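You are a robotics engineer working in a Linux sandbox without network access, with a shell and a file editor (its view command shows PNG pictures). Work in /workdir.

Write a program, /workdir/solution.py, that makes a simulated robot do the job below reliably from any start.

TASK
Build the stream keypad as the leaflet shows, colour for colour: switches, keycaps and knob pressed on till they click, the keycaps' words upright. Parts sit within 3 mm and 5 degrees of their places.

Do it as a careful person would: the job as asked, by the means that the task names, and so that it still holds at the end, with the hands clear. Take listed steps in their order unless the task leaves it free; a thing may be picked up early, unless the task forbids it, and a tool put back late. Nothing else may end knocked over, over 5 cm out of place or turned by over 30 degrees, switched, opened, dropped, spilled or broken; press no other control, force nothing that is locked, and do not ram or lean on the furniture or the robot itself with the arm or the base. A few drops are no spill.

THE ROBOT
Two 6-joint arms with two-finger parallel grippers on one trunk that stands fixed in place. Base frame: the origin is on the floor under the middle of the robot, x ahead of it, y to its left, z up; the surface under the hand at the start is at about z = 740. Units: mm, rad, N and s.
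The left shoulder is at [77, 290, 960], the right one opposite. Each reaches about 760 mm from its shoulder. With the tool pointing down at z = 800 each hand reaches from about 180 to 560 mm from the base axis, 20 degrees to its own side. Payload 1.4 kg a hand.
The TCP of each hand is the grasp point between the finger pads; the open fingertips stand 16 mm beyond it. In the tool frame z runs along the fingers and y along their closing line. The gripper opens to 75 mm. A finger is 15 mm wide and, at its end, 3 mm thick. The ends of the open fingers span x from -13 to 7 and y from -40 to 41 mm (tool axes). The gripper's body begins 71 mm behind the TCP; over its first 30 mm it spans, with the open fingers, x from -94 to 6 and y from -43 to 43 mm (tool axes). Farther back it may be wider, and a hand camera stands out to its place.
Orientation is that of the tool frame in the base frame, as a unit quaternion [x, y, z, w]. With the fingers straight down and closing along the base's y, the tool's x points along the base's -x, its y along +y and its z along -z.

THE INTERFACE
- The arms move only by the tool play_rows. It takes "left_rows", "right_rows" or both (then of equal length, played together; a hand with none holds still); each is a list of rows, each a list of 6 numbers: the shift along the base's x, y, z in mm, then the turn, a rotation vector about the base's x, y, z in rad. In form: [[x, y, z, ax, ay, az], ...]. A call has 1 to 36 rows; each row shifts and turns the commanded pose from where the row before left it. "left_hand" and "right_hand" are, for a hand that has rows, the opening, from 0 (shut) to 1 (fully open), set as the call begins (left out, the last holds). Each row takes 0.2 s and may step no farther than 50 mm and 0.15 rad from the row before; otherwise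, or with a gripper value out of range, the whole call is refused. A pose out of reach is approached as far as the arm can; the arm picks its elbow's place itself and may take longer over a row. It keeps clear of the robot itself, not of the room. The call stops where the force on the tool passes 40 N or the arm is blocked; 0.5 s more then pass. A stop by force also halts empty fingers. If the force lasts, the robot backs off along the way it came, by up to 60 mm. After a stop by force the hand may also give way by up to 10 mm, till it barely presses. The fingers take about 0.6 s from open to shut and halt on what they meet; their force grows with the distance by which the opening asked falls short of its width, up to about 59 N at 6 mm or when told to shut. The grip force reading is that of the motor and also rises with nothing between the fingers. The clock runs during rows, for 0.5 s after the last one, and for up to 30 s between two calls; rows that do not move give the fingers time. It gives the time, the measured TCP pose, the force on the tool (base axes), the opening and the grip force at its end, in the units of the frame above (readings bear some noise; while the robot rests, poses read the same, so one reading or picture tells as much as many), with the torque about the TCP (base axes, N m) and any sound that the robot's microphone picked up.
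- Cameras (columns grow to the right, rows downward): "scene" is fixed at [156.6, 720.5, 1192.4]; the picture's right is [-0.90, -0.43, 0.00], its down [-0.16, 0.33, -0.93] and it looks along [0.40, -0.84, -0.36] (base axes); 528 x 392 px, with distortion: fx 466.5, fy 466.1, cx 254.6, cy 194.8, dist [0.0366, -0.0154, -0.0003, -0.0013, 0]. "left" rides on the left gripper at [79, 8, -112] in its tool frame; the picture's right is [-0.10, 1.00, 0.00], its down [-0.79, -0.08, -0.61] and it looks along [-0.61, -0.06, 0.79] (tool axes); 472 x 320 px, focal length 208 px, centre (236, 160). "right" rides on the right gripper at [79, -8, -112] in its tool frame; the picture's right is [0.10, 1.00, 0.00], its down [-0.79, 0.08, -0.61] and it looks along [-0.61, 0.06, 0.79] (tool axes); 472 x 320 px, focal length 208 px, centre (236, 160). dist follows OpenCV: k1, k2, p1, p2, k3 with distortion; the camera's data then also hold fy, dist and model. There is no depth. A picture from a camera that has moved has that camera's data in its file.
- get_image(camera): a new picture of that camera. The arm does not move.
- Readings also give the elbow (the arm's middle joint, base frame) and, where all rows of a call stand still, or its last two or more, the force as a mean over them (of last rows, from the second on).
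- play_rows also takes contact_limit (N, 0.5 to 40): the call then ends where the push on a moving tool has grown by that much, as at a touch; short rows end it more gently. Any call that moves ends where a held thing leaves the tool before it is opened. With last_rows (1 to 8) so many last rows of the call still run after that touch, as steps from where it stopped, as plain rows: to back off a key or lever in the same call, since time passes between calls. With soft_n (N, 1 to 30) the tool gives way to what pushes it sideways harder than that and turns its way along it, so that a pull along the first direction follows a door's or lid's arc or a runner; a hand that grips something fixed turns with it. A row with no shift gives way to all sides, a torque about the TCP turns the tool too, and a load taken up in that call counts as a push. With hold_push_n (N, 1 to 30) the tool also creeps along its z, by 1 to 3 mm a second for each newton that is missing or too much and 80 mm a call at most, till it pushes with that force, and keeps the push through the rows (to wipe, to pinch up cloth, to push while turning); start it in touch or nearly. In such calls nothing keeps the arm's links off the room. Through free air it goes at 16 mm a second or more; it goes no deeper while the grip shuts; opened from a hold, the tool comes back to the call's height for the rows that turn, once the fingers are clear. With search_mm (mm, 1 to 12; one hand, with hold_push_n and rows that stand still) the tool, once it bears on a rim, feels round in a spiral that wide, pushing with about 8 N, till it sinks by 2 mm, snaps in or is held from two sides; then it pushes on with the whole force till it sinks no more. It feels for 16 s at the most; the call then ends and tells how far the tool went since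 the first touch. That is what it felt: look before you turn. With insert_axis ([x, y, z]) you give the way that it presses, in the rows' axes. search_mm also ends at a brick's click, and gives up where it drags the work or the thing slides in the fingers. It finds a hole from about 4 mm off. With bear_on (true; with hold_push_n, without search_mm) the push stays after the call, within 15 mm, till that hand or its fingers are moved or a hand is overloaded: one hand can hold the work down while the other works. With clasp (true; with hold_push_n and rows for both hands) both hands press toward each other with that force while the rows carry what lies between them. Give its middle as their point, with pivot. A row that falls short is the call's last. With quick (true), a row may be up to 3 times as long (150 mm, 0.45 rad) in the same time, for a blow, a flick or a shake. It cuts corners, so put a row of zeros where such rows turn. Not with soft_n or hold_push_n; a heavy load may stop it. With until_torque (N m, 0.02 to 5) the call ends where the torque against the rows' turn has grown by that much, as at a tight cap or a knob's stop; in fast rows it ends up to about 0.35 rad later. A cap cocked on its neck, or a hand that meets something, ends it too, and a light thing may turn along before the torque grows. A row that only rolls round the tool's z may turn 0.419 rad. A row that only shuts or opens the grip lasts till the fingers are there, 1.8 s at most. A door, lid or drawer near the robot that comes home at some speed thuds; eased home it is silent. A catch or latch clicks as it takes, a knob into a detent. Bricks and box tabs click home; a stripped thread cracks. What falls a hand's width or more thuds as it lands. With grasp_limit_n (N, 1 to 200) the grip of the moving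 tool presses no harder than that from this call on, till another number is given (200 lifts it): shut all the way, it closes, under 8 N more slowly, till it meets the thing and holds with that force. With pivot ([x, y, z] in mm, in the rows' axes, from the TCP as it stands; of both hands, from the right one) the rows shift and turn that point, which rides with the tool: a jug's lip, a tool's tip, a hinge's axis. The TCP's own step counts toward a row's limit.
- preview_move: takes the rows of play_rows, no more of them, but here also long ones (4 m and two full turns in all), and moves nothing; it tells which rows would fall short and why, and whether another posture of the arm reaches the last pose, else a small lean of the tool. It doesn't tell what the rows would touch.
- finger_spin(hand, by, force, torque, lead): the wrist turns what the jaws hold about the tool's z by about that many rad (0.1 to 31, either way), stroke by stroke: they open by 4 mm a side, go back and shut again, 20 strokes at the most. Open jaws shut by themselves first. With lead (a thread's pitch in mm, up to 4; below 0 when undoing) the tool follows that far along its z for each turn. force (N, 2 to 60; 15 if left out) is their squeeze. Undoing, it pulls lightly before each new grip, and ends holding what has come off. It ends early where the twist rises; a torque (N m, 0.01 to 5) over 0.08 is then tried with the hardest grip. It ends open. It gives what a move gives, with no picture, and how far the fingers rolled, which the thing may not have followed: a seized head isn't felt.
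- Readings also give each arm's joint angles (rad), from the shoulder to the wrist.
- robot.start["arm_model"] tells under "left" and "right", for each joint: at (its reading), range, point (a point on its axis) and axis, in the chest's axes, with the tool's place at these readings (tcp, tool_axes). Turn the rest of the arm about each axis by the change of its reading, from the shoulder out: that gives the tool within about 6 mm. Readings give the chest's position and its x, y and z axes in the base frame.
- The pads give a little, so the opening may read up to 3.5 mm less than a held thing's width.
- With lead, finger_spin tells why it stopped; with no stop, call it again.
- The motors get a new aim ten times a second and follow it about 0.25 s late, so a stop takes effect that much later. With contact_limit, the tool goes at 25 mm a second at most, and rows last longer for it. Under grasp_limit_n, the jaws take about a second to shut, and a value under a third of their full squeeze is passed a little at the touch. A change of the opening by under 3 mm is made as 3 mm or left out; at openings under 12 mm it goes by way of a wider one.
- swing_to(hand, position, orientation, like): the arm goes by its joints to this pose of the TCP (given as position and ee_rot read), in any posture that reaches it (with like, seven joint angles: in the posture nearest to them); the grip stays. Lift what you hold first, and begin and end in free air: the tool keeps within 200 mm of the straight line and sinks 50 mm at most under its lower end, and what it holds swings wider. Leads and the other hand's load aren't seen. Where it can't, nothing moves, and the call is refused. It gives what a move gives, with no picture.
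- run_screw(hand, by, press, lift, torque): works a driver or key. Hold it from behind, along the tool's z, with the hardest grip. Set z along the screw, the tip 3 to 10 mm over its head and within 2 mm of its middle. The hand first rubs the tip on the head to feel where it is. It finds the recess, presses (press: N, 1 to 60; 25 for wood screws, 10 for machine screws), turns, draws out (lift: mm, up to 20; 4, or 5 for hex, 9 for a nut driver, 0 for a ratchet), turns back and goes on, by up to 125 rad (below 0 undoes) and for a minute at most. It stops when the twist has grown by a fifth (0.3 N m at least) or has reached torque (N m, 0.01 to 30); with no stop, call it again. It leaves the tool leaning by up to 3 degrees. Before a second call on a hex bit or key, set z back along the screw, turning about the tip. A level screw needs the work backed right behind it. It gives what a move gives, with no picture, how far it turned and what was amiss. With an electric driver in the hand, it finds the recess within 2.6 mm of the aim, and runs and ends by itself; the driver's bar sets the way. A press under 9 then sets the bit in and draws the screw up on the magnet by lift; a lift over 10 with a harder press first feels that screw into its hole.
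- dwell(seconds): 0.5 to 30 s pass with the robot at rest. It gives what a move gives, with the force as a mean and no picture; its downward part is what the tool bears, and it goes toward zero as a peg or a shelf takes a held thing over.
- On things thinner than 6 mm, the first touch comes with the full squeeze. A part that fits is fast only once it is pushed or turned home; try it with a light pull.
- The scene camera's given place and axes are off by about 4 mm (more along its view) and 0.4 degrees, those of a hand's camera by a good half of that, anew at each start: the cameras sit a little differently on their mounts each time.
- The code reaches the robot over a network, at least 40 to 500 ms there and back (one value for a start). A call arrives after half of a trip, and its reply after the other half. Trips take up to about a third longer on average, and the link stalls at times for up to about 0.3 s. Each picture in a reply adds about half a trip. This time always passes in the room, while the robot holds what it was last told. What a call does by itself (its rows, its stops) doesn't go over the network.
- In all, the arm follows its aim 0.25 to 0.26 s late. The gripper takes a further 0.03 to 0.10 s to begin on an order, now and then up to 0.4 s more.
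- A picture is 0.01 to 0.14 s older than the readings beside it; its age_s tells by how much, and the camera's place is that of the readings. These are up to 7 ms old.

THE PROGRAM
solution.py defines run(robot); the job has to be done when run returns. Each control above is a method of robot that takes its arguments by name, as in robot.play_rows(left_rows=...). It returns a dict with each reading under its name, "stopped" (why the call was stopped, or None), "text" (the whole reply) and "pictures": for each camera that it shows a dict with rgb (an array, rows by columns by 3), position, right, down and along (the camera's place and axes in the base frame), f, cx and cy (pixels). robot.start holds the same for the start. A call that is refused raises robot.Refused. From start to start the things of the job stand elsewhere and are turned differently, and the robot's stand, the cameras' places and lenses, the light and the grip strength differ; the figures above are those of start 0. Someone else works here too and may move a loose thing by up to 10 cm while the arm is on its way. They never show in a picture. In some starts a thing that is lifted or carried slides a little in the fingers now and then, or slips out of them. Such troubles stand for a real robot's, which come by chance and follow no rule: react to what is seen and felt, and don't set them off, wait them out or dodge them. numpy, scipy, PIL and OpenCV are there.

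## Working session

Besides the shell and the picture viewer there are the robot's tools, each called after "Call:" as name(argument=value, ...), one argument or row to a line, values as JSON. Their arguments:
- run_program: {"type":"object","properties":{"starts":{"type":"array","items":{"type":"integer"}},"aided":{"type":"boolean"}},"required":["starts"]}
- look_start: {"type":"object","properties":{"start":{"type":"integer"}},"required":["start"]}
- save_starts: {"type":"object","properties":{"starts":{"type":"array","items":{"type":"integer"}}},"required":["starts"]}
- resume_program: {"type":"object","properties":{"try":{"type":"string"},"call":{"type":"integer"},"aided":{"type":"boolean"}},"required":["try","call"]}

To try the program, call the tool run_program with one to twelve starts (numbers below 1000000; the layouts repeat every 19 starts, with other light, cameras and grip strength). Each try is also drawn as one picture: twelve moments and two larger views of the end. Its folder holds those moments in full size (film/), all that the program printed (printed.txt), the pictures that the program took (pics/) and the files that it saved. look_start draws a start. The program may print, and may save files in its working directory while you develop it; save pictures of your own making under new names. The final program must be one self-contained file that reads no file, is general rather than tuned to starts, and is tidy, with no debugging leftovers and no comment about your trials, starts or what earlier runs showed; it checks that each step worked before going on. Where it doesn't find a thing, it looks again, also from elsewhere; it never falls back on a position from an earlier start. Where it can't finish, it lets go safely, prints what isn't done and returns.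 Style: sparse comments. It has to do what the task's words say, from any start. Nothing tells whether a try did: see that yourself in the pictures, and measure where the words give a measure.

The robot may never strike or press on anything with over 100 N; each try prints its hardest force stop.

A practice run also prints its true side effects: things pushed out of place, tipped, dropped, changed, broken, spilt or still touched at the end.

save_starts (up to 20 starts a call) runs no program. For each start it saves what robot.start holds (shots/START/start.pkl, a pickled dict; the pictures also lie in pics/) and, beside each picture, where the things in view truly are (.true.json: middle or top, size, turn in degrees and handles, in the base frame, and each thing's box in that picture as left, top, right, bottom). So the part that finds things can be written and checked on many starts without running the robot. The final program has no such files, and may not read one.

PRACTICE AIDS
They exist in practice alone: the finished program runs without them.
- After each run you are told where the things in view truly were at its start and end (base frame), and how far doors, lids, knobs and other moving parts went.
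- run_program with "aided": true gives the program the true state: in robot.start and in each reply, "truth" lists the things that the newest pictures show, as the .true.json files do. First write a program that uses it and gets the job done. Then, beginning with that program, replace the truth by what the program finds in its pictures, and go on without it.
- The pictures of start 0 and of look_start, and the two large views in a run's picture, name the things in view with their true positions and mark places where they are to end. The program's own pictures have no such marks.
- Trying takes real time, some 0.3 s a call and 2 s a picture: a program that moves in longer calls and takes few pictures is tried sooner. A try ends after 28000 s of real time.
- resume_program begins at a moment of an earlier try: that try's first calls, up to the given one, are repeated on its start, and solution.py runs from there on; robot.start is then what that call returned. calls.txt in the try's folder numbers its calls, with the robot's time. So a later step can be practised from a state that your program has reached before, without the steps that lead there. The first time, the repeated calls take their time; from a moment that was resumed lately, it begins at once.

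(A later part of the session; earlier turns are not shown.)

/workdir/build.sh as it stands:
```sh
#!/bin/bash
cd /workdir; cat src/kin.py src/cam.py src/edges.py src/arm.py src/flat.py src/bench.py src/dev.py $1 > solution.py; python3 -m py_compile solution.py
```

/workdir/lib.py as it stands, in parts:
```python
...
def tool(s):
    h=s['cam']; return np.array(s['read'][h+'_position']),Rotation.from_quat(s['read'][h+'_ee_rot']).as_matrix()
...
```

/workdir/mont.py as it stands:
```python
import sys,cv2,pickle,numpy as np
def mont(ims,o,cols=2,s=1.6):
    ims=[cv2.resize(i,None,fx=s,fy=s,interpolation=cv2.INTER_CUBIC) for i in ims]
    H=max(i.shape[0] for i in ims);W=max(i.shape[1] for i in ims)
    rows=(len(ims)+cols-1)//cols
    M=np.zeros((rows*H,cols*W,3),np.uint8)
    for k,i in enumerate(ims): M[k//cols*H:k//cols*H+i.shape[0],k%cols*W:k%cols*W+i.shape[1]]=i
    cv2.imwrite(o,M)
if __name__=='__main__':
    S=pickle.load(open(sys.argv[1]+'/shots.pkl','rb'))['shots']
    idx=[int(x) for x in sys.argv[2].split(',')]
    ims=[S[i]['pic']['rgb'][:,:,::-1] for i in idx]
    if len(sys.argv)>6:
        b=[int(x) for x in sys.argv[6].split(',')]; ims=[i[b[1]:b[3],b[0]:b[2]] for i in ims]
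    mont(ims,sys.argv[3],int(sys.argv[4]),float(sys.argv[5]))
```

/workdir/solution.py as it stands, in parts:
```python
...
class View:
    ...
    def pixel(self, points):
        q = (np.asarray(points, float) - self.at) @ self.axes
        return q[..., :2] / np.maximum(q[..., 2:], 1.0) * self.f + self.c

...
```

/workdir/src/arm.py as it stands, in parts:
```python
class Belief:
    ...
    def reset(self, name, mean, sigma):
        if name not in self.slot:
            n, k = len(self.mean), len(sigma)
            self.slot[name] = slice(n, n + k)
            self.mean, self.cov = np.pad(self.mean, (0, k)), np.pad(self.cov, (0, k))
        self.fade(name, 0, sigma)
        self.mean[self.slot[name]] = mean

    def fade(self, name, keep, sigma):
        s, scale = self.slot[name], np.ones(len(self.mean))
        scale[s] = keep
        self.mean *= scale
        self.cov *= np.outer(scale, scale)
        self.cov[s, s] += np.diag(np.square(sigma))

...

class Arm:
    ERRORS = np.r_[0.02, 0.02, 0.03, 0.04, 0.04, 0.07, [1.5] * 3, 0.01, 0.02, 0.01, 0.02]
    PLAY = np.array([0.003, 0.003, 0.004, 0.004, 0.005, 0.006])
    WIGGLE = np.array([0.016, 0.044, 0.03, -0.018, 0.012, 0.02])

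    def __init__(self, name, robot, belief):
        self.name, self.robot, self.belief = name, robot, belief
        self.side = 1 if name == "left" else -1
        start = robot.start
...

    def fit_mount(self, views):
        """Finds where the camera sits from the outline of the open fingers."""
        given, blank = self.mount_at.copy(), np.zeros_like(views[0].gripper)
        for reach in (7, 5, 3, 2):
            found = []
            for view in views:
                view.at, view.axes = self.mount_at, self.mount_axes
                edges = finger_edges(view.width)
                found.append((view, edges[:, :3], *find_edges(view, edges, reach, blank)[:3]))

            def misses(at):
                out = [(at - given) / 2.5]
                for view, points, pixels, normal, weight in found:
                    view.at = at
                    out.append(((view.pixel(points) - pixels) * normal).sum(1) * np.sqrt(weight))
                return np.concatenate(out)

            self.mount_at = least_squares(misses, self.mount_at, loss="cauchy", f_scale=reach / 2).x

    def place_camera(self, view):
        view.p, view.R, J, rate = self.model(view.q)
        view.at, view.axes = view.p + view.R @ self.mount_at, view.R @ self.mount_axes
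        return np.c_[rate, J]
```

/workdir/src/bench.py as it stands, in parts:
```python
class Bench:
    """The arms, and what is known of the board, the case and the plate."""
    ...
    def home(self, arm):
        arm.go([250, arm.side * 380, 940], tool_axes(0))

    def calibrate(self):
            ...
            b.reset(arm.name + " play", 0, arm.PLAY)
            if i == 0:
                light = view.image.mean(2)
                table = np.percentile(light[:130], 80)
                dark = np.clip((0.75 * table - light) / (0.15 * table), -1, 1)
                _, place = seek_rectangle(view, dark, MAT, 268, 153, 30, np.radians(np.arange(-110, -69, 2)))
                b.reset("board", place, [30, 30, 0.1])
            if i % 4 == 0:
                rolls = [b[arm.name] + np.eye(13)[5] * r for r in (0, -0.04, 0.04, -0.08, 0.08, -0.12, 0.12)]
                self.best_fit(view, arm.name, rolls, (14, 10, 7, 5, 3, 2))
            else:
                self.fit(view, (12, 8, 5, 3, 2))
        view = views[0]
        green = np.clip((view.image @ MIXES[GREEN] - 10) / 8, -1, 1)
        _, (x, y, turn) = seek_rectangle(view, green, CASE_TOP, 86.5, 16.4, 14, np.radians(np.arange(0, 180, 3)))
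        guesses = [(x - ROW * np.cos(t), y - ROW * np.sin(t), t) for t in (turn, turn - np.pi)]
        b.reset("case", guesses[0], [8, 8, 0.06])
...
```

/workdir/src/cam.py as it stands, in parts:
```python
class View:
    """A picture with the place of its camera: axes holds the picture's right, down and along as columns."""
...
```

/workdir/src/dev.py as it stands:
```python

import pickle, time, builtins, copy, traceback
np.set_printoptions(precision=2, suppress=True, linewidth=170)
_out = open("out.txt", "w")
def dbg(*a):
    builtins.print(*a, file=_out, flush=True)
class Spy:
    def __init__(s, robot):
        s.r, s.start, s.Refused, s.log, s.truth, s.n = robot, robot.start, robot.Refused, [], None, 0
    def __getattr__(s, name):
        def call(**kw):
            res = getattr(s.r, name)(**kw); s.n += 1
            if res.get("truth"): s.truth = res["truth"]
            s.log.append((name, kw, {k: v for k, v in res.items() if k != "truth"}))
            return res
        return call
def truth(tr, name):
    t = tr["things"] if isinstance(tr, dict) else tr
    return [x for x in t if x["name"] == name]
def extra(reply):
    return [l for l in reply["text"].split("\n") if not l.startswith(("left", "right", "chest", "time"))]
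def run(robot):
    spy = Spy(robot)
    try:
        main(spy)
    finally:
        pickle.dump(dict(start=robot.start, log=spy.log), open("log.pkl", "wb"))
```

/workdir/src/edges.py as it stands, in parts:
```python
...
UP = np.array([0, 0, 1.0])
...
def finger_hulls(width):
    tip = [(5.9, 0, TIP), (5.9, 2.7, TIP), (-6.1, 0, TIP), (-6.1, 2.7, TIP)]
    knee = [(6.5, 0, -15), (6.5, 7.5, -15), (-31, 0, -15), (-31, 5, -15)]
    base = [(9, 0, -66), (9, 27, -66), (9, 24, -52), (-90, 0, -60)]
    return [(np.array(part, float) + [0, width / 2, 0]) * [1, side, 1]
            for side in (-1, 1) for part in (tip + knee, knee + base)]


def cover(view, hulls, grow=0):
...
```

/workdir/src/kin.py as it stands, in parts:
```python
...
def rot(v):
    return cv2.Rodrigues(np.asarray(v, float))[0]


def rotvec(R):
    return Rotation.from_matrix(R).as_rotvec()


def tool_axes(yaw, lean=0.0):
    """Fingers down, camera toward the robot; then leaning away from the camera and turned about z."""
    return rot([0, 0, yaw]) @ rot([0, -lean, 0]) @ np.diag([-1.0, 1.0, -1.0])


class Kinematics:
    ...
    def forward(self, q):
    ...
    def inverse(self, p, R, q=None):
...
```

View /workdir/v/a.png

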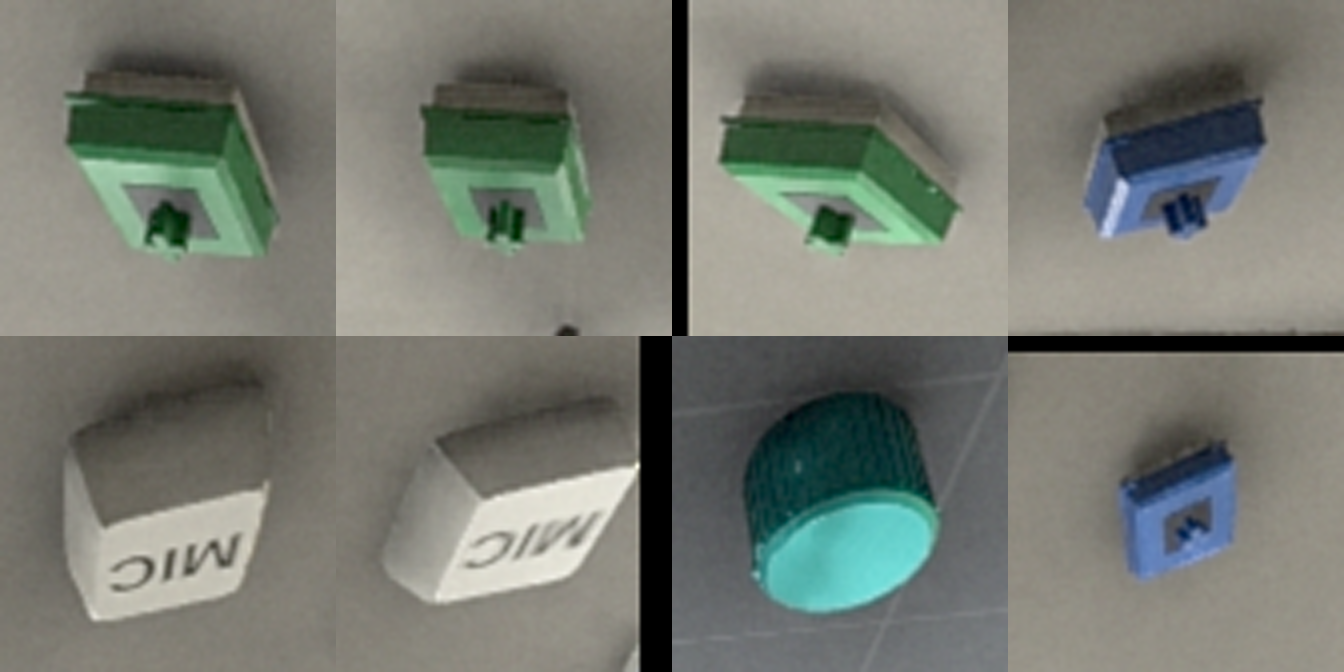

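```bash
cd /workdir; python3 - <<'E'
s=open('src/arm.py').read()
head=s[:s.index('class Arm:')]
tail=s[s.index('    def fit_mount'):]
body='''class Unreachable(Exception):
    pass


class Arm:
    """One arm. Its errors are six joint offsets, a tool shift, the sag of four joints and the slack of three."""
    ERRORS = np.r_[0.02, 0.02, 0.03, 0.04, 0.04, 0.07, [1.5] * 3, 0.01, 0.02, 0.01, 0.02, [0.001] * 3]
    SLACK, LOOSE = np.array([0.003, 0.0015, 0.0012]), [0, 4, 5]
    PLAY = np.array([0.002, 0.003, 0.004, 0.004, 0.004, 0.005])
    FRICTION = np.array([0.007, 0.022, 0.009, 0.007, 0.007, 0.011])

    def __init__(self, name, robot, belief):
        self.name, self.robot, self.belief = name, robot, belief
        self.side = 1 if name == "left" else -1
        start = robot.start
        self.kin = Kinematics(start["arm_model"][name], np.array(start["chest position"]))
        belief.reset(name, np.r_[np.zeros(13), self.SLACK], self.ERRORS)
        belief.reset(name + " play", 0, self.PLAY)
        self.q = self.kin.at.copy()
        self.take(start)
        self.aim, self.lead, self.bias, self.strain = self.q.copy(), np.zeros(6), np.zeros(6), np.zeros(3)
        view = View(start["pictures"][name])
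        p, R, _ = self.kin.forward(self.q)
        self.mount_at, self.mount_axes = R.T @ (view.at - p), R.T @ view.axes

    def take(self, reply):
        """Keeps the readings; the tool's position refines the coarser joint angles."""
        q = np.array(reply[self.name + "_joint angles"])[self.kin.use]
        p, _, J = self.kin.forward(q)
        J = J[:3]
        miss = np.array(reply[self.name + "_position"]) - p
        q = q + J.T @ np.linalg.solve(J @ J.T + np.eye(3) * (0.06 / 0.0004) ** 2, miss)
        keep = np.exp(-np.abs(q - self.q).sum() / 0.6)
        self.belief.fade(self.name + " play", keep, self.PLAY * np.sqrt(1 - keep ** 2))
        self.q, self.reply = q, reply
        self.width = reply[self.name + "_gripper_width"]
        self.force = np.array(reply.get(self.name + "_mean force", reply[self.name + "_force"]))

    def model(self, q, strain):
        """The true pose at these readings, its Jacobian, and its rate with the arm's errors."""
        e, slack = self.belief[self.name], -np.tanh(strain / 0.004)
        p, R, J = self.kin.forward(q)
        lever = -(J[:3].T + np.cross(J[3:].T, R @ [-44, 0, -130]))[1:5, 2] / 300
        q = q + e[:6] + np.r_[0, e[9:13] * lever, 0] + self.belief[self.name + " play"]
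        q[self.LOOSE] += e[13:] * slack
        p, R, J = self.kin.forward(q)
        rate = np.c_[J, np.r_[R, np.zeros((3, 3))], J[:, 1:5] * lever, J[:, self.LOOSE] * slack]
        return p + R @ e[6:9], R, J, rate

    def pose(self):
        return self.model(self.q, self.strain)[:2]

    def joints(self, p, R, near=None, strain=np.zeros(3)):
        """The readings at which the tool truly has this pose."""
        q = self.q if near is None else near
        for _ in range(3):
            p1, R1, _ = self.kin.forward(q)
            p2, R2 = self.model(q, strain)[:2]
            q, miss = self.kin.inverse(p + p1 - p2, R1 @ R2.T @ R, q)
        if miss > 0.5:
            raise Unreachable("the %s arm does not reach %s" % (self.name, np.round(p)))
        return q

    def play(self, aims, opening=None, **options):
        """Sends joint aims as rows of the tool."""
        rows, band = [], self.FRICTION[self.LOOSE] + self.SLACK
        p0, R0, _ = self.kin.forward(self.aim)
        for q in aims:
            p, R, _ = self.kin.forward(q)
            row = np.r_[p - p0, rotvec(R @ R0.T)]
            n = int(max(np.linalg.norm(row[:3]) / 49, np.linalg.norm(row[3:]) / 0.145)) + 1
            rows += [(row / n).tolist()] * n
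            self.strain = np.clip(self.strain + (q - self.aim)[self.LOOSE], -band, band)
            p0, R0, self.aim = p, R, q
        if opening is not None:
            options[self.name + "_hand"] = float(np.clip(opening / 75, 0, 1))
        for i in range(0, len(rows), 36):
            self.take(self.robot.play_rows(**{self.name + "_rows": rows[i:i + 36]}, **options))
            if self.reply["stopped"]:
                self.aim, self.lead = self.q.copy(), np.zeros(6)
                return False
        return True

    def line(self, *poses, step=40):
        """Joint readings along straight lines through these poses."""
        (p0, R0), path = self.pose(), [self.q]
        for p, R in poses:
            w = rotvec(R @ R0.T)
            n = int(max(np.linalg.norm(p - p0) / step, np.linalg.norm(w) / (step * 0.0033))) + 1
            for t in np.arange(1, n + 1) / n:
                path.append(self.joints(p0 + t * (p - p0), rot(t * w) @ R0, path[-1]))
            p0, R0 = np.array(p, float), R
        return path

    def follow(self, path, **options):
        """Each joint's aim leads by its friction; the last step is eased."""
        path = list(path)
        path[-1:] = [path[-1] + (path[-2] - path[-1]) * k for k in (0.3, 0.08, 0)]
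        aims = []
        for a, b in zip(path, path[1:]):
            self.lead = np.clip(self.lead + (b - a) / 0.001, -1, 1)
            aims.append(b + self.lead * self.FRICTION + self.bias)
        return self.play(aims, **options)

    def go(self, p, R, step=40, **options):
        return self.follow(self.line((p, R), step=step), **options)

    def land(self, p, R, rise=16, learn=0.7, **options):
        """Comes down to a pose in the same way each time, so that what it misses by can be taken off next time."""
        strain = -np.ones(3) * 0.008
        q = self.joints(p, R, strain=strain)
        top = self.joints(p + rise * UP, R, q, strain)
        side = np.array([0.01, 0, 0, 0, 0.012, 0.02])
        down = [q + (top - q) * k for k in (1, 0.7, 0.45, 0.22, 0)]
        done = self.follow([self.q, top, top + side, top + side, top + side / 3] + down, **options)
        if done:
            self.bias = np.clip(self.bias + learn * (q - self.q), -0.03, 0.03)
        return done

    def grip(self, opening, **options):
        return self.play([self.aim] * 4, opening, **options)

    def look(self):
        view = View(self.robot.get_image(camera=self.name)["pictures"][self.name])
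        self.belief.fade(self.name + " play", 1, self.PLAY / 2)
        view.arm, view.q, view.strain, view.width = self, self.q, self.strain, self.width
        self.place_camera(view)
        view.gripper = cover(view, [h @ view.R.T + view.p for h in finger_hulls(self.width)], 4)
        view.gripper[218:] = 255
        return view

'''
tail=tail.replace("self.model(view.q)","self.model(view.q, view.strain)")
open('src/arm.py','w').write(head+body+tail)
b=open('src/bench.py').read().replace("np.eye(13)[5]","np.eye(16)[5]")
open('src/bench.py','w').write(b)
d=open('src/dev.py').read()
d=d.replace("def run(robot):",'''import io
class _P(pickle.Pickler):
    def persistent_id(s, o):
        if isinstance(o, Spy): return ("robot",)
        if isinstance(o, type) and globals().get(o.__name__) is o and o.__module__ == Spy.__module__: return ("cls", o.__name__)
class _U(pickle.Unpickler):
    def persistent_load(s, k): return s.robot if k[0] == "robot" else globals()[k[1]]
def dump(o, name): _P(open(name, "wb")).dump(o)
def load(name, robot=None):
    u = _U(open(name, "rb")); u.robot = robot; return u.load()
def ckpt(B, tag):
    dump(dict(B=B, n=B.robot.n, truth=B.robot.truth, shift=getattr(B.robot, "shift", None)), "ck_%s.pkl" % tag); dbg("CKPT", tag, B.robot.n)
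def resume(robot, path):
    d = load("/workdir/runs/" + path, robot); robot.n, robot.truth, robot.shift = d["n"], d["truth"], d["shift"]; return d["B"]
def all_truth(robot):
    t = robot.start["truth"]; return t["things"] if isinstance(t, dict) else t
def to_mine(B, t):
    """truth -> my frame through the board"""
    c, yaw = B.robot.shift; p = B.belief["board"]; d = p[2] - yaw
    return rot([0, 0, d]) @ (np.array(t["centre"]) - [c[0], c[1], 0]) + [p[0], p[1], 0], np.radians(t["yaw"]) + d
def anchor(B):
    t = (truth(B.robot.start["truth"], "keypad work board") or truth(B.robot.truth, "keypad work board"))[0]; B.robot.shift = (t["centre"], np.radians(t["yaw"]))
def run(robot):''')
open('src/dev.py','w').write(d)
E
cat > e8.py <<'E'
def main(robot):
    B = Bench(robot); b = B.belief; L, Rt = B.arms; rad = np.radians
    views = B.calibrate(); anchor(B); ckpt(B, "cal")
    for v in views: dbg(v.tally)
    dbg(b["left"][13:] * 1e3, b["right"][13:] * 1e3)
    parts = [t for t in all_truth(robot) if t["name"] in ("keypad switch", "stream keycap", "volume knob")]
    out = []
    for A in B.arms:
        own = sorted([t for t in parts if (t["centre"][1] > 0) == (A.side > 0)], key=lambda t: -abs(t["centre"][1]))
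        for t in own:
            c, yaw = to_mine(B, t)
            az = np.arctan2(c[1] - A.side * 290, c[0] - 77)
            for lean, off in ((10, [0, 0, 35]), (20, [75, 0, 40])):
                for extra_lean in (0, 10, 20, 30):
                    R = tool_axes(az, rad(lean + extra_lean)); p = c + rot([0, 0, az]) @ off
                    p[2] = max(p[2], 806)
                    try: A.go(p, R)
                    except Unreachable: continue
                    v = B.look(A); out.append((t, c, yaw, v)); dbg(t["name"], t["centre"], A.pose()[0] - p, v.tally); break
        B.home(A)
    for v in views + [o[3] for o in out]: v.found = v.image = None
    dump(dict(views=views, out=out, B=B, parts=[(t, *to_mine(B, t)) for t in parts]), "close.pkl")
E
./build.sh e8.py
```

```text
(no output)
```

Call:
run_program(
  starts=[0,7,10,4],
  aided=true,
)

```text
start 0: the program ran to its end; ended at 88 s after 74 calls; force stops 0; side effects: none; picture: runs/012_start0/film.png
truly, at the start (base frame, mm): keypad case middle [627.0, -20.0, 766.0], turned -90.0 degrees; switch plate middle [717.0, -20.0, 759.0], turned -90.0 degrees; keypad switch middle [530.0, -266.0, 757.0], turned -91.0 degrees; stream keycap middle [416.0, 138.0, 745.0], turned 162.0 degrees; keypad switch middle [377.0, 92.0, 748.0], turned 156.0 degrees; stream keycap middle [450.0, -149.0, 745.0], turned -4.0 degrees; keypad switch middle [447.0, 61.0, 747.0], turned 177.0 degrees; stream keycap middle [383.0, -72.0, 745.0], turned 47.0 degrees; keypad switch middle [475.0, -227.0, 757.0], turned 63.0 degrees; stream keycap middle [419.0, -207.0, 745.0], turned -124.0 degrees; keypad switch middle [494.0, -17.0, 757.0], turned -85.0 degrees; stream keycap middle [457.0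, 214.0, 752.0], turned 47.0 degrees; keypad switch middle [418.0, 1.0, 748.0], turned -61.0 degrees; stream keycap middle [536.0, 167.0, 754.0], turned -118.0 degrees; volume knob middle [367.0, -153.0, 748.0], turned -178.0 degrees; keypad work board middle [622.0, -20.0, 748.0], turned -90.0 degrees
truly, at the end (base frame, mm): keypad case middle [627.0, -20.0, 766.0], turned -90.0 degrees; switch plate middle [717.0, -20.0, 759.0], turned -90.0 degrees; keypad switch middle [530.0, -266.0, 757.0], turned -91.0 degrees; stream keycap middle [416.0, 138.0, 745.0], turned 162.0 degrees; keypad switch middle [377.0, 92.0, 748.0], turned 156.0 degrees; stream keycap middle [450.0, -149.0, 745.0], turned -4.0 degrees; keypad switch middle [447.0, 61.0, 747.0], turned 177.0 degrees; stream keycap middle [383.0, -72.0, 745.0], turned 47.0 degrees; keypad switch middle [475.0, -227.0, 757.0], turned 63.0 degrees; stream keycap middle [419.0, -207.0, 745.0], turned -124.0 degrees; keypad switch middle [494.0, -17.0, 757.0], turned -85.0 degrees; stream keycap middle [457.0, 214.0, 752.0], turned 47.0 degrees; keypad switch middle [418.0, 1.0, 748.0], turned -61.0 degrees; stream keycap middle [536.0, 167.0, 754.0], turned -118.0 degrees; volume knob middle [367.0, -153.0, 748.0], turned -178.0 degrees; teal t-shirt middle [652.0, 420.0, 751.0], its own corners (two of the hem, then the upper outer ends) [[495.0, 374.0, 749.0], [495.0, 466.0, 750.0], [597.0, 520.0, 750.0], [597.0, 319.0, 750.0]], the middle of its top edge [469.0, 420.0, 742.0], 28% lying open

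start 7: the program ran to its end; ended at 116 s after 74 calls; force stops 0; side effects: none; picture: runs/012_start7/film.png
truly, at the start (base frame, mm): keypad case middle [633.0, 43.0, 766.0], turned -89.0 degrees; switch plate middle [723.0, 44.0, 759.0], turned -89.0 degrees; keypad switch middle [507.0, -49.0, 757.0], turned 115.0 degrees; stream keycap middle [548.0, 262.0, 754.0], turned -68.0 degrees; keypad switch middle [416.0, 188.0, 748.0], turned -89.0 degrees; stream keycap middle [609.0, -165.0, 754.0], turned 139.0 degrees; keypad switch middle [546.0, 15.0, 757.0], turned -82.0 degrees; stream keycap middle [389.0, -20.0, 745.0], turned 64.0 degrees; keypad switch middle [550.0, -268.0, 747.0], turned -108.0 degrees; stream keycap middle [525.0, -213.0, 754.0], turned 26.0 degrees; keypad switch middle [415.0, 151.0, 748.0], turned -120.0 degrees; stream keycap middle [435.0, 0.0, 745.0], turned 142.0 degrees; keypad switch middle [449.0, 184.0, 747.0], turned -159.0 degrees; stream keycap middle [585.0, 249.0, 754.0], turned 116.0 degrees; volume knob middle [425.0, -71.0, 748.0], turned -70.0 degrees; keypad work board middle [628.0, 43.0, 748.0], turned -89.0 degrees
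truly, at the end (base frame, mm): keypad case middle [633.0, 43.0, 766.0], turned -89.0 degrees; switch plate middle [723.0, 44.0, 759.0], turned -89.0 degrees; keypad switch middle [507.0, -49.0, 757.0], turned 115.0 degrees; stream keycap middle [526.0, 169.0, 754.0], turned -68.0 degrees; keypad switch middle [416.0, 188.0, 748.0], turned -89.0 degrees; stream keycap middle [609.0, -165.0, 754.0], turned 139.0 degrees; keypad switch middle [546.0, 15.0, 757.0], turned -82.0 degrees; stream keycap middle [389.0, -20.0, 745.0], turned 64.0 degrees; keypad switch middle [550.0, -268.0, 747.0], turned -108.0 degrees; stream keycap middle [525.0, -213.0, 754.0], turned 26.0 degrees; keypad switch middle [415.0, 151.0, 748.0], turned -120.0 degrees; stream keycap middle [435.0, 0.0, 745.0], turned 142.0 degrees; keypad switch middle [449.0, 184.0, 747.0], turned -159.0 degrees; stream keycap middle [585.0, 249.0, 754.0], turned 116.0 degrees; volume knob middle [425.0, -71.0, 748.0], turned -70.0 degrees

start 10: the program ran to its end; ended at 84 s after 74 calls; force stops 0; side effects: none; picture: runs/012_start10/film.png
truly, at the start (base frame, mm): keypad case middle [527.0, 130.0, 766.0], turned -90.0 degrees; switch plate middle [617.0, 130.0, 759.0], turned -90.0 degrees; keypad switch middle [372.0, -46.0, 757.0], turned -3.0 degrees; stream keycap middle [348.0, 318.0, 745.0], turned -26.0 degrees; keypad switch middle [443.0, 341.0, 757.0], turned -33.0 degrees; stream keycap middle [279.0, 21.0, 745.0], turned -119.0 degrees; keypad switch middle [400.0, 356.0, 757.0], turned -42.0 degrees; stream keycap middle [391.0, 130.0, 754.0], turned 92.0 degrees; keypad switch middle [504.0, -98.0, 757.0], turned 84.0 degrees; stream keycap middle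 [447.0, -150.0, 752.0], turned 146.0 degrees; keypad switch middle [296.0, 122.0, 748.0], turned 132.0 degrees; stream keycap middle [332.0, 205.0, 745.0], turned 83.0 degrees; keypad switch middle [298.0, 177.0, 748.0], turned 94.0 degrees; stream keycap middle [222.0, 164.0, 745.0], turned 104.0 degrees; volume knob middle [456.0, -86.0, 757.0], turned -63.0 degrees; keypad work board middle [522.0, 130.0, 748.0], turned -90.0 degrees
truly, at the end (base frame, mm): keypad case middle [527.0, 130.0, 766.0], turned -90.0 degrees; switch plate middle [617.0, 130.0, 759.0], turned -90.0 degrees; keypad switch middle [372.0, -46.0, 757.0], turned -3.0 degrees; keypad switch middle [443.0, 341.0, 757.0], turned -33.0 degrees; stream keycap middle [279.0, 21.0, 745.0], turned -119.0 degrees; keypad switch middle [400.0, 356.0, 757.0], turned -42.0 degrees; stream keycap middle [391.0, 130.0, 754.0], turned 92.0 degrees; keypad switch middle [504.0, -98.0, 757.0], turned 84.0 degrees; stream keycap middle [367.0, -193.0, 745.0], turned 122.0 degrees; volume knob middle [456.0, -86.0, 757.0], turned -63.0 degrees; teal t-shirt middle [552.0, 570.0, 751.0], its own corners (two of the hem, then the upper outer ends) [[395.0, 524.0, 749.0], [395.0, 616.0, 750.0], [497.0, 670.0, 750.0], [497.0, 469.0, 750.0]], the middle of its top edge [369.0, 570.0, 742.0], 28% lying open; keypad work board middle [522.0, 130.0, 748.0], turned -90.0 degrees

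start 4: the program ran to its end; ended at 79 s after 74 calls; force stops 0; side effects: none; picture: runs/012_start4/film.png
truly, at the start (base frame, mm): keypad case middle [527.0, 30.0, 766.0], turned -90.0 degrees; switch plate middle [617.0, 30.0, 759.0], turned -90.0 degrees; keypad switch middle [439.0, -204.0, 757.0], turned -138.0 degrees; stream keycap middle [267.0, 13.0, 745.0], turned -77.0 degrees; keypad switch middle [349.0, 193.0, 748.0], turned 176.0 degrees; stream keycap middle [367.0, -178.0, 754.0], turned -142.0 degrees; keypad switch middle [292.0, 58.0, 748.0], turned 21.0 degrees; stream keycap middle [383.0, 257.0, 754.0], turned 34.0 degrees; keypad switch middle [271.0, -122.0, 748.0], turned -12.0 degrees; stream keycap middle [377.0, -222.0, 754.0], turned -45.0 degrees; keypad switch middle [484.0, 234.0, 757.0], turned -130.0 degrees; stream keycap middle [306.0, 131.0, 745.0], turned 69.0 degrees; keypad switch middle [309.0, -56.0, 748.0], turned -164.0 degrees; stream keycap middle [262.0, 151.0, 745.0], turned 0.0 degrees; volume knob middle [482.0, -189.0, 757.0], turned -52.0 degrees; keypad work board middle [522.0, 30.0, 748.0], turned -90.0 degrees
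truly, at the end (base frame, mm): keypad case middle [527.0, 30.0, 766.0], turned -90.0 degrees; switch plate middle [617.0, 30.0, 759.0], turned -90.0 degrees; keypad switch middle [439.0, -204.0, 757.0], turned -138.0 degrees; stream keycap middle [267.0, 13.0, 745.0], turned -77.0 degrees; keypad switch middle [349.0, 193.0, 748.0], turned 176.0 degrees; stream keycap middle [367.0, -178.0, 754.0], turned -142.0 degrees; stream keycap middle [383.0, 257.0, 754.0], turned 34.0 degrees; keypad switch middle [271.0, -122.0, 748.0], turned -12.0 degrees; stream keycap middle [377.0, -222.0, 754.0], turned -45.0 degrees; keypad switch middle [484.0, 234.0, 757.0], turned -130.0 degrees; keypad switch middle [309.0, -56.0, 748.0], turned -164.0 degrees; stream keycap middle [262.0, 151.0, 745.0], turned 0.0 degrees; volume knob middle [482.0, -189.0, 757.0], turned -52.0 degrees; teal t-shirt middle [552.0, 470.0, 751.0], its own corners (two of the hem, then the upper outer ends) [[395.0, 424.0, 749.0], [395.0, 516.0, 750.0], [497.0, 570.0, 750.0], [497.0, 369.0, 750.0]], the middle of its top edge [369.0, 470.0, 742.0], 28% lying open
```

```bash
cd /workdir; head -22 runs/012_start0/out.txt | cut -c1-150; cat > lib2.py <<'E'
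import pickle,sys,glob,json,os,io,time
_cwd=os.getcwd(); os.chdir('/tmp')
for f in open('/workdir/order.txt').read().split(): exec(compile(open(f'/workdir/src/{f}.py').read(),f'/workdir/src/{f}.py','exec'))
os.chdir(_cwd)
from mont import mont
dbg=print
def revive(v):
    v.image=v.rgb.astype(np.float32); return v
def close(run):
    d=load(glob.glob(f'/workdir/runs/{run}/close.pkl')[0])
    for v in d['views']+[o[3] for o in d['out']]: revive(v)
    return d
def crop(v,p,r=30,gamma=0.75):
    c=np.round(v.pixel(p)).astype(int).clip(0,[471,319]); im=cv2.copyMakeBorder(v.rgb[:,:,::-1],r,r,r,r,0)[c[1]:c[1]+2*r,c[0]:c[0]+2*r]
    return np.clip((im/255.)**gamma*275,0,255).astype(np.uint8)
E
echo "kin cam edges arm flat bench dev" > order.txt
cat > build.sh <<'E'
#!/bin/bash
cd /workdir; cat $(for f in $(cat order.txt); do echo src/$f.py; done) $1 > solution.py; python3 -m py_compile solution.py
E
python3 - <<'E'
exec(open('lib2.py').read())
ims=[]
for r in ('012_start0','012_start7'):
    d=close(r)
    for k in (0,1): ims+=[crop(v,c,32) for t,c,y,v in d['out'][k::2]]
mont(ims,'v/a.png',13,1.8)
E
```

```text
CKPT cal 20
{'board': (413, 397), 'case': (159, 157), 'plate': (89, 89)}
{'board': (92, 89), 'case': (0, 0), 'plate': (0, 0)}
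{'board': (204, 190), 'case': (88, 76), 'plate': (0, 0)}
{'board': (198, 189), 'case': (171, 158), 'plate': (83, 82)}
{'board': (389, 369), 'case': (138, 135), 'plate': (113, 101)}
{'board': (77, 73), 'case': (0, 0), 'plate': (0, 0)}
{'board': (235, 229), 'case': (54, 51), 'plate': (0, 0)}
{'board': (159, 155), 'case': (150, 142), 'plate': (56, 28)}
[2.96 1.91 0.75] [3.28 1.52 0.92]
stream keycap [457.0, 214.0, 752.0] [-3.84  2.72 -1.83] {'board': (142, 134), 'case': (0, 0), 'plate': (0, 0)}
stream keycap [457.0, 214.0, 752.0] [-2.92  2.61 -0.68] {'board': (240, 227), 'case': (99, 91), 'plate': (0, 0)}
stream keycap [536.0, 167.0, 754.0] [-1.08  1.91 -1.34] {'board': (213, 206), 'case': (38, 31), 'plate': (0, 0)}
stream keycap [536.0, 167.0, 754.0] [2.93 0.46 0.48] {'board': (212, 196), 'case': (195, 183), 'plate': (17, 6)}
stream keycap [416.0, 138.0, 745.0] [-2.55  2.39 -1.67] {'board': (87, 79), 'case': (0, 0), 'plate': (0, 0)}
stream keycap [416.0, 138.0, 745.0] [-3.78  2.62 -0.88] {'board': (248, 228), 'case': (162, 133), 'plate': (41, 35)}
keypad switch [377.0, 92.0, 748.0] [ 0.89  0.89 -2.4 ] {'board': (145, 119), 'case': (0, 0), 'plate': (0, 0)}
keypad switch [377.0, 92.0, 748.0] [-2.73  1.41 -0.35] {'board': (179, 160), 'case': (111, 83), 'plate': (6, 2)}
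keypad switch [447.0, 61.0, 747.0] [-0.33 -1.32  0.15] {'board': (153, 148), 'case': (22, 11), 'plate': (0, 0)}
keypad switch [447.0, 61.0, 747.0] [-2.04 -0.13  0.02] {'board': (215, 208), 'case': (163, 144), 'plate': (55, 35)}
keypad switch [418.0, 1.0, 748.0] [ 0.59  1.81 -4.48] {'board': (125, 122), 'case': (49, 45), 'plate': (7, 5)}
keypad switch [418.0, 1.0, 748.0] [-0.8   2.49  0.38] {'board': (184, 174), 'case': (129, 106), 'plate': (53, 26)}
```

View /workdir/v/a.png

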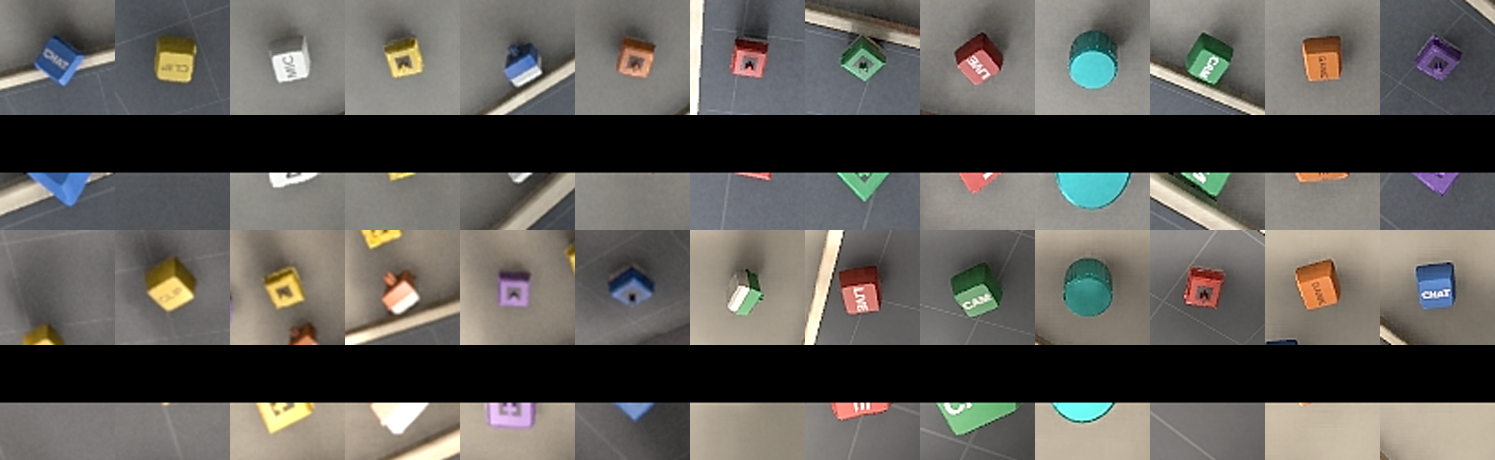

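```bash
cd /workdir; cat > src/solid.py <<'E'


class Solid:
    """A stack of convex pieces about z, each given as rings of half width and height."""

    def __init__(self, sides, *pieces):
        turns = (np.arange(sides) + 0.5) * 2 * np.pi / sides
        corner = np.c_[np.cos(turns), np.sin(turns)] / (np.cos(np.pi / 4) if sides == 4 else 1)
        points, self.faces, self.span, i = [], [], [], np.arange(sides)
        for rings in pieces:
            first, n = len(points), len(self.faces)
            points += [(*(c * half), z) for half, z in rings for c in corner]
            self.faces += [first + i[::-1], first + sides * (len(rings) - 1) + i]
            for ring in range(first, first + sides * (len(rings) - 1), sides):
                self.faces += [ring + np.array([k, (k + 1) % sides, (k + 1) % sides + sides, k + sides]) for k in i]
            self.span += [(rings[0][1] + rings[-1][1]) / 2] * (len(self.faces) - n)
        self.points, self.span = np.array(points), np.array(self.span)
        a, b, c = (self.points[[f[k] for f in self.faces]] for k in range(3))
        self.normals = np.cross(b - a, c - b)
        self.normals /= np.linalg.norm(self.normals, axis=1, keepdims=True) + 1e-9
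        self.levels = (self.normals * a).sum(1)
        self.half, self.height = max(half for rings in pieces for half, _ in rings), self.points[:, 2].max()
        self.middle = UP * self.height / 2

    def showing(self, eye):
        """The faces that look toward eye, from the back to the front."""
        order = np.argsort(-np.abs(self.span - eye[2]), kind="stable")
        return order[(self.normals @ eye > self.levels)[order]]


SWITCH = Solid(4, [(7, 0), (7, 5)], [(7.8, 5), (7.8, 5.8)], [(7.3, 5.8), (7.3, 11.5), (6.3, 12.5)],
               [(3.5, 12.5), (3.5, 12.7)], [(1.7, 12.7), (1.7, 17)])
KEYCAP = Solid(4, [(9, 0), (7.3, 11)])
KNOB = Solid(16, [(11, 0), (11, 16), (10, 17)])


class Patch:
    """The piece of a picture round a part, to which a drawing of its solid is fitted."""
    FINE = 4

    def __init__(self, view, solid, p, R, hidden, margin=7):
        pixels = view.pixel(solid.points @ R.T + p)
        self.low = np.floor(pixels.min(0) - margin).astype(int).clip(0, view.size - 8)
        high = np.ceil(pixels.max(0) + margin).astype(int).clip(self.low + 8, view.size)
        window = np.s_[self.low[1]:high[1], self.low[0]:high[0]]
        self.view, self.solid = view, solid
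        self.image, self.free = np.sqrt(view.image[window]) * 16, (hidden[window] == 0).astype(np.float32)

    def draw(self, p, R, colours):
        h, w = self.free.shape
        canvas = np.zeros((h * self.FINE, w * self.FINE, 4), np.uint8)
        pixels = self.view.pixel(self.solid.points @ R.T + p) - self.low
        pixels = np.round(((pixels + 0.5) * self.FINE - 0.5).clip(-2000, 2000) * 16).astype(np.int32)
        for k in self.solid.showing((self.view.at - p) @ R):
            cv2.fillConvexPoly(canvas, pixels[self.solid.faces[k]], colours[k].tolist(), shift=4)
        canvas = cv2.resize(canvas.astype(np.float32), (w, h), interpolation=cv2.INTER_AREA)
        return cv2.GaussianBlur(canvas, (5, 5), 0.7)

    def paint(self, p, R, weight, spread):
        """The colours of the faces and of the ground that best explain the picture."""
        faces = self.solid.showing((self.view.at - p) @ R)
        shares = []
        for k in range(0, len(faces), 4):
            colours = np.zeros((len(self.solid.faces), 4))
            colours[faces[k:k + 4], np.arange(len(faces[k:k + 4]))] = 255
            shares.append(self.draw(p, R, colours) / 255)
        shares = np.concatenate(shares, 2)[..., :len(faces)]
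        self.filled = shares.sum(2)
        outside = self.free * (1 - self.filled).clip(0, 1) ** 12
        stack = np.dstack([self.image * outside[..., None], outside])
        stack = cv2.GaussianBlur(stack, (0, 0), spread) + 0.01 * cv2.GaussianBlur(stack, (0, 0), 3 * spread)
        self.ground = stack[..., :3] / (stack[..., 3:] + 1e-9)
        A, w = shares.reshape(-1, len(faces)), weight.reshape(-1, 1)
        rest = (self.image - (1 - self.filled[..., None]) * self.ground).reshape(-1, 3)
        mean = (w * self.filled.reshape(-1, 1) * rest).sum(0) / ((w.ravel() * self.filled.ravel() ** 2).sum() + 1e-6)
        self.colours = np.tile(np.r_[mean, 255], (len(self.solid.faces), 1))
        self.colours[faces, :3] = np.linalg.solve(A.T @ (A * w) + 0.3 * np.eye(len(faces)), A.T @ (rest * w) + 0.3 * mean)
        self.area = np.zeros(len(self.solid.faces))
        self.area[faces] = A.T @ self.free.ravel()

    def miss(self, p, R):
        drawn = self.draw(p, R, self.colours)
        return self.image - drawn[..., :3] - (1 - drawn[..., 3:] / 255) * self.ground

    def fit(self, p, R, ways, rounds=6):
        """Moves the solid from its pose along these ways, each a shift and a turn of one standard deviation."""
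        ways, x, weight = np.array(ways, float), np.zeros(len(ways)), self.free
        middle = p + R @ self.solid.middle
        steps = 0.3 / np.linalg.norm(ways * [1, 1, 1, 8, 8, 8], axis=1)

        def pose(x):
            d = x @ ways
            S = rot(d[3:]) @ R
            return middle + d[:3] - S @ self.solid.middle, S

        for k in range(rounds + 1):
            self.paint(*pose(x), weight, 4.0 if k < rounds / 2 else 2.5)
            miss = self.miss(*pose(x))
            size = (miss ** 2).sum(2)
            weight = self.free / (1 + size / 45 ** 2)
            if k < rounds:
                J = np.array([(self.miss(*pose(x + d)) - self.miss(*pose(x - d))).ravel() / (2 * d.sum())
                              for d in np.diag(steps)])
                Jw = J * np.repeat(weight.ravel(), 3) / 25 ** 2
                self.info = Jw @ J.T + np.eye(len(x))
                x = x - 1.4 * np.linalg.solve(self.info, Jw @ miss.ravel() + x).clip(-3 * steps, 3 * steps)
        self.cost = float((self.free * np.log1p(size / 25 ** 2)).sum())
        self.x, (self.p, self.R) = x, pose(x)
        return self
E
echo "kin cam edges arm flat solid bench dev" > order.txt
cat >> lib2.py <<'E'
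def show(P,s=5):
    im=(P.image/16)**2; m=((P.image-P.miss(P.p,P.R)).clip(0,255)/16)**2
    a=cv2.resize(np.clip((im[:,:,::-1]/255)**.75*275,0,255).astype(np.uint8),None,fx=s,fy=s,interpolation=cv2.INTER_CUBIC)
    px=((P.view.pixel(P.solid.points@P.R.T+P.p)-P.low+.5)*s-.5)
    b=a.copy()
    for k in P.solid.showing((P.view.at-P.p)@P.R):
        q=np.round(px[P.solid.faces[k]]*8).astype(np.int32); mk=np.zeros(a.shape[:2],np.uint8); cv2.fillConvexPoly(mk,q,255,shift=3); b[mk>0]=a[mk>0]
        cv2.polylines(b,[q],True,(255,0,255),1,cv2.LINE_AA,3)
    return b
def tile(ims,out,cols,n=150):
    mont([cv2.resize(i,None,fx=n/max(i.shape),fy=n/max(i.shape),interpolation=cv2.INTER_AREA) for i in ims],out,cols,1)
KIND={'keypad switch':SWITCH,'stream keycap':KEYCAP,'volume knob':KNOB}
E
cat > t_fit.py <<'E'
exec(open('lib2.py').read())
ims=[]
for r in ('012_start0','012_start7','012_start4'):
    d=close(r)
    for t,c,y,v in d['out'][0::2]:
        S=KIND[t['name']]
        if t['tilt']>5: continue
        p=np.r_[c[:2],t['foot_top_z'][0]]; R=rot([0,0,y]); t0=time.time()
        P=Patch(v,S,p,R,v.gripper).fit(p,R,np.diag([3,3,.5,0,0,.3])[[0,1,2,5]],8)
        print(t['name'][-6:],P.p-p,'%.1f'%np.degrees(rotvec(P.R@R.T)[2]),'cost %.0f'%P.cost,'%.2fs'%(time.time()-t0))
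        ims.append(show(P))
tile(ims,'v/a.png',9,170)
E
python3 t_fit.py
```

```text
keycap [-0.44  0.51  1.11] 2.0 cost 346 0.02s
keycap [-0.47  0.62  1.19] -0.8 cost 266 0.02s
switch [-0.15  0.84  0.38] -0.4 cost 244 0.03s
switch [-0.06  0.95  0.01] 0.9 cost 196 0.03s
switch [-0.77  0.08  0.13] 0.3 cost 366 0.03s
switch [-0.46  0.1   0.4 ] 0.2 cost 851 0.03s
keycap [ 1.48  1.08 -0.57] 0.9 cost 525 0.02s
e knob [0.42 0.27 0.13] 4.6 cost 409 0.09s
keycap [ 0.92  0.4  -0.52] 1.0 cost 1034 0.04s
keycap [ 0.02 -0.38  0.44] -1.0 cost 405 0.04s
switch [-0.2   0.07 -0.07] -1.3 cost 294 0.03s
keycap [-2.95 -1.35 -0.05] 1.5 cost 83 0.02s
keycap [-2.27 -0.58 -0.34] -0.7 cost 457 0.02s
switch [-0.67 -1.83 -0.03] 2.0 cost 243 0.03s
switch [-1.1  -2.11 -0.37] -0.5 cost 74 0.02s
switch [-0.05 -0.31 -0.84] -2.3 cost 187 0.03s
keycap [ 1.75 -0.47 -0.02] 0.0 cost 854 0.01s
keycap [ 2.07 -0.17 -0.79] -0.4 cost 527 0.02s
e knob [ 1.51 -2.15 -0.6 ] -16.7 cost 313 0.05s
switch [ 0.82 -1.7  -0.29] 1.0 cost 372 0.03s
keycap [ 0.96 -2.01 -0.64] 0.1 cost 448 0.02s
keycap [ 0.5  -1.35 -0.71] -0.1 cost 500 0.01s
keycap [ 0.57 -0.32  0.25] -0.9 cost 744 0.02s
switch [-0.19  0.07 -0.25] 0.3 cost 178 0.03s
switch [ 0.33  0.31 -0.16] 1.8 cost 715 0.03s
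keycap [-1.32  0.2   1.04] -0.3 cost 342 0.02s
keycap [ 0.31 -0.17 -0.36] -0.6 cost 278 0.01s
switch [-0.43  0.64  0.52] 0.6 cost 142 0.02s
keycap [-0.55  1.45  1.3 ] 0.2 cost 312 0.01s
keycap [ 0.94  0.69 -0.29] 0.1 cost 834 0.02s
switch [ 0.19  0.54 -0.6 ] 0.9 cost 202 0.03s
e knob [0.03 0.08 0.56] 6.5 cost 365 0.09s
keycap [ 0.75  0.44 -0.53] -1.4 cost 604 0.03s
switch [-0.6  -0.41 -0.29] -1.2 cost 121 0.06s
switch [ 0.17  0.11 -0.65] -0.6 cost 137 0.03s
```

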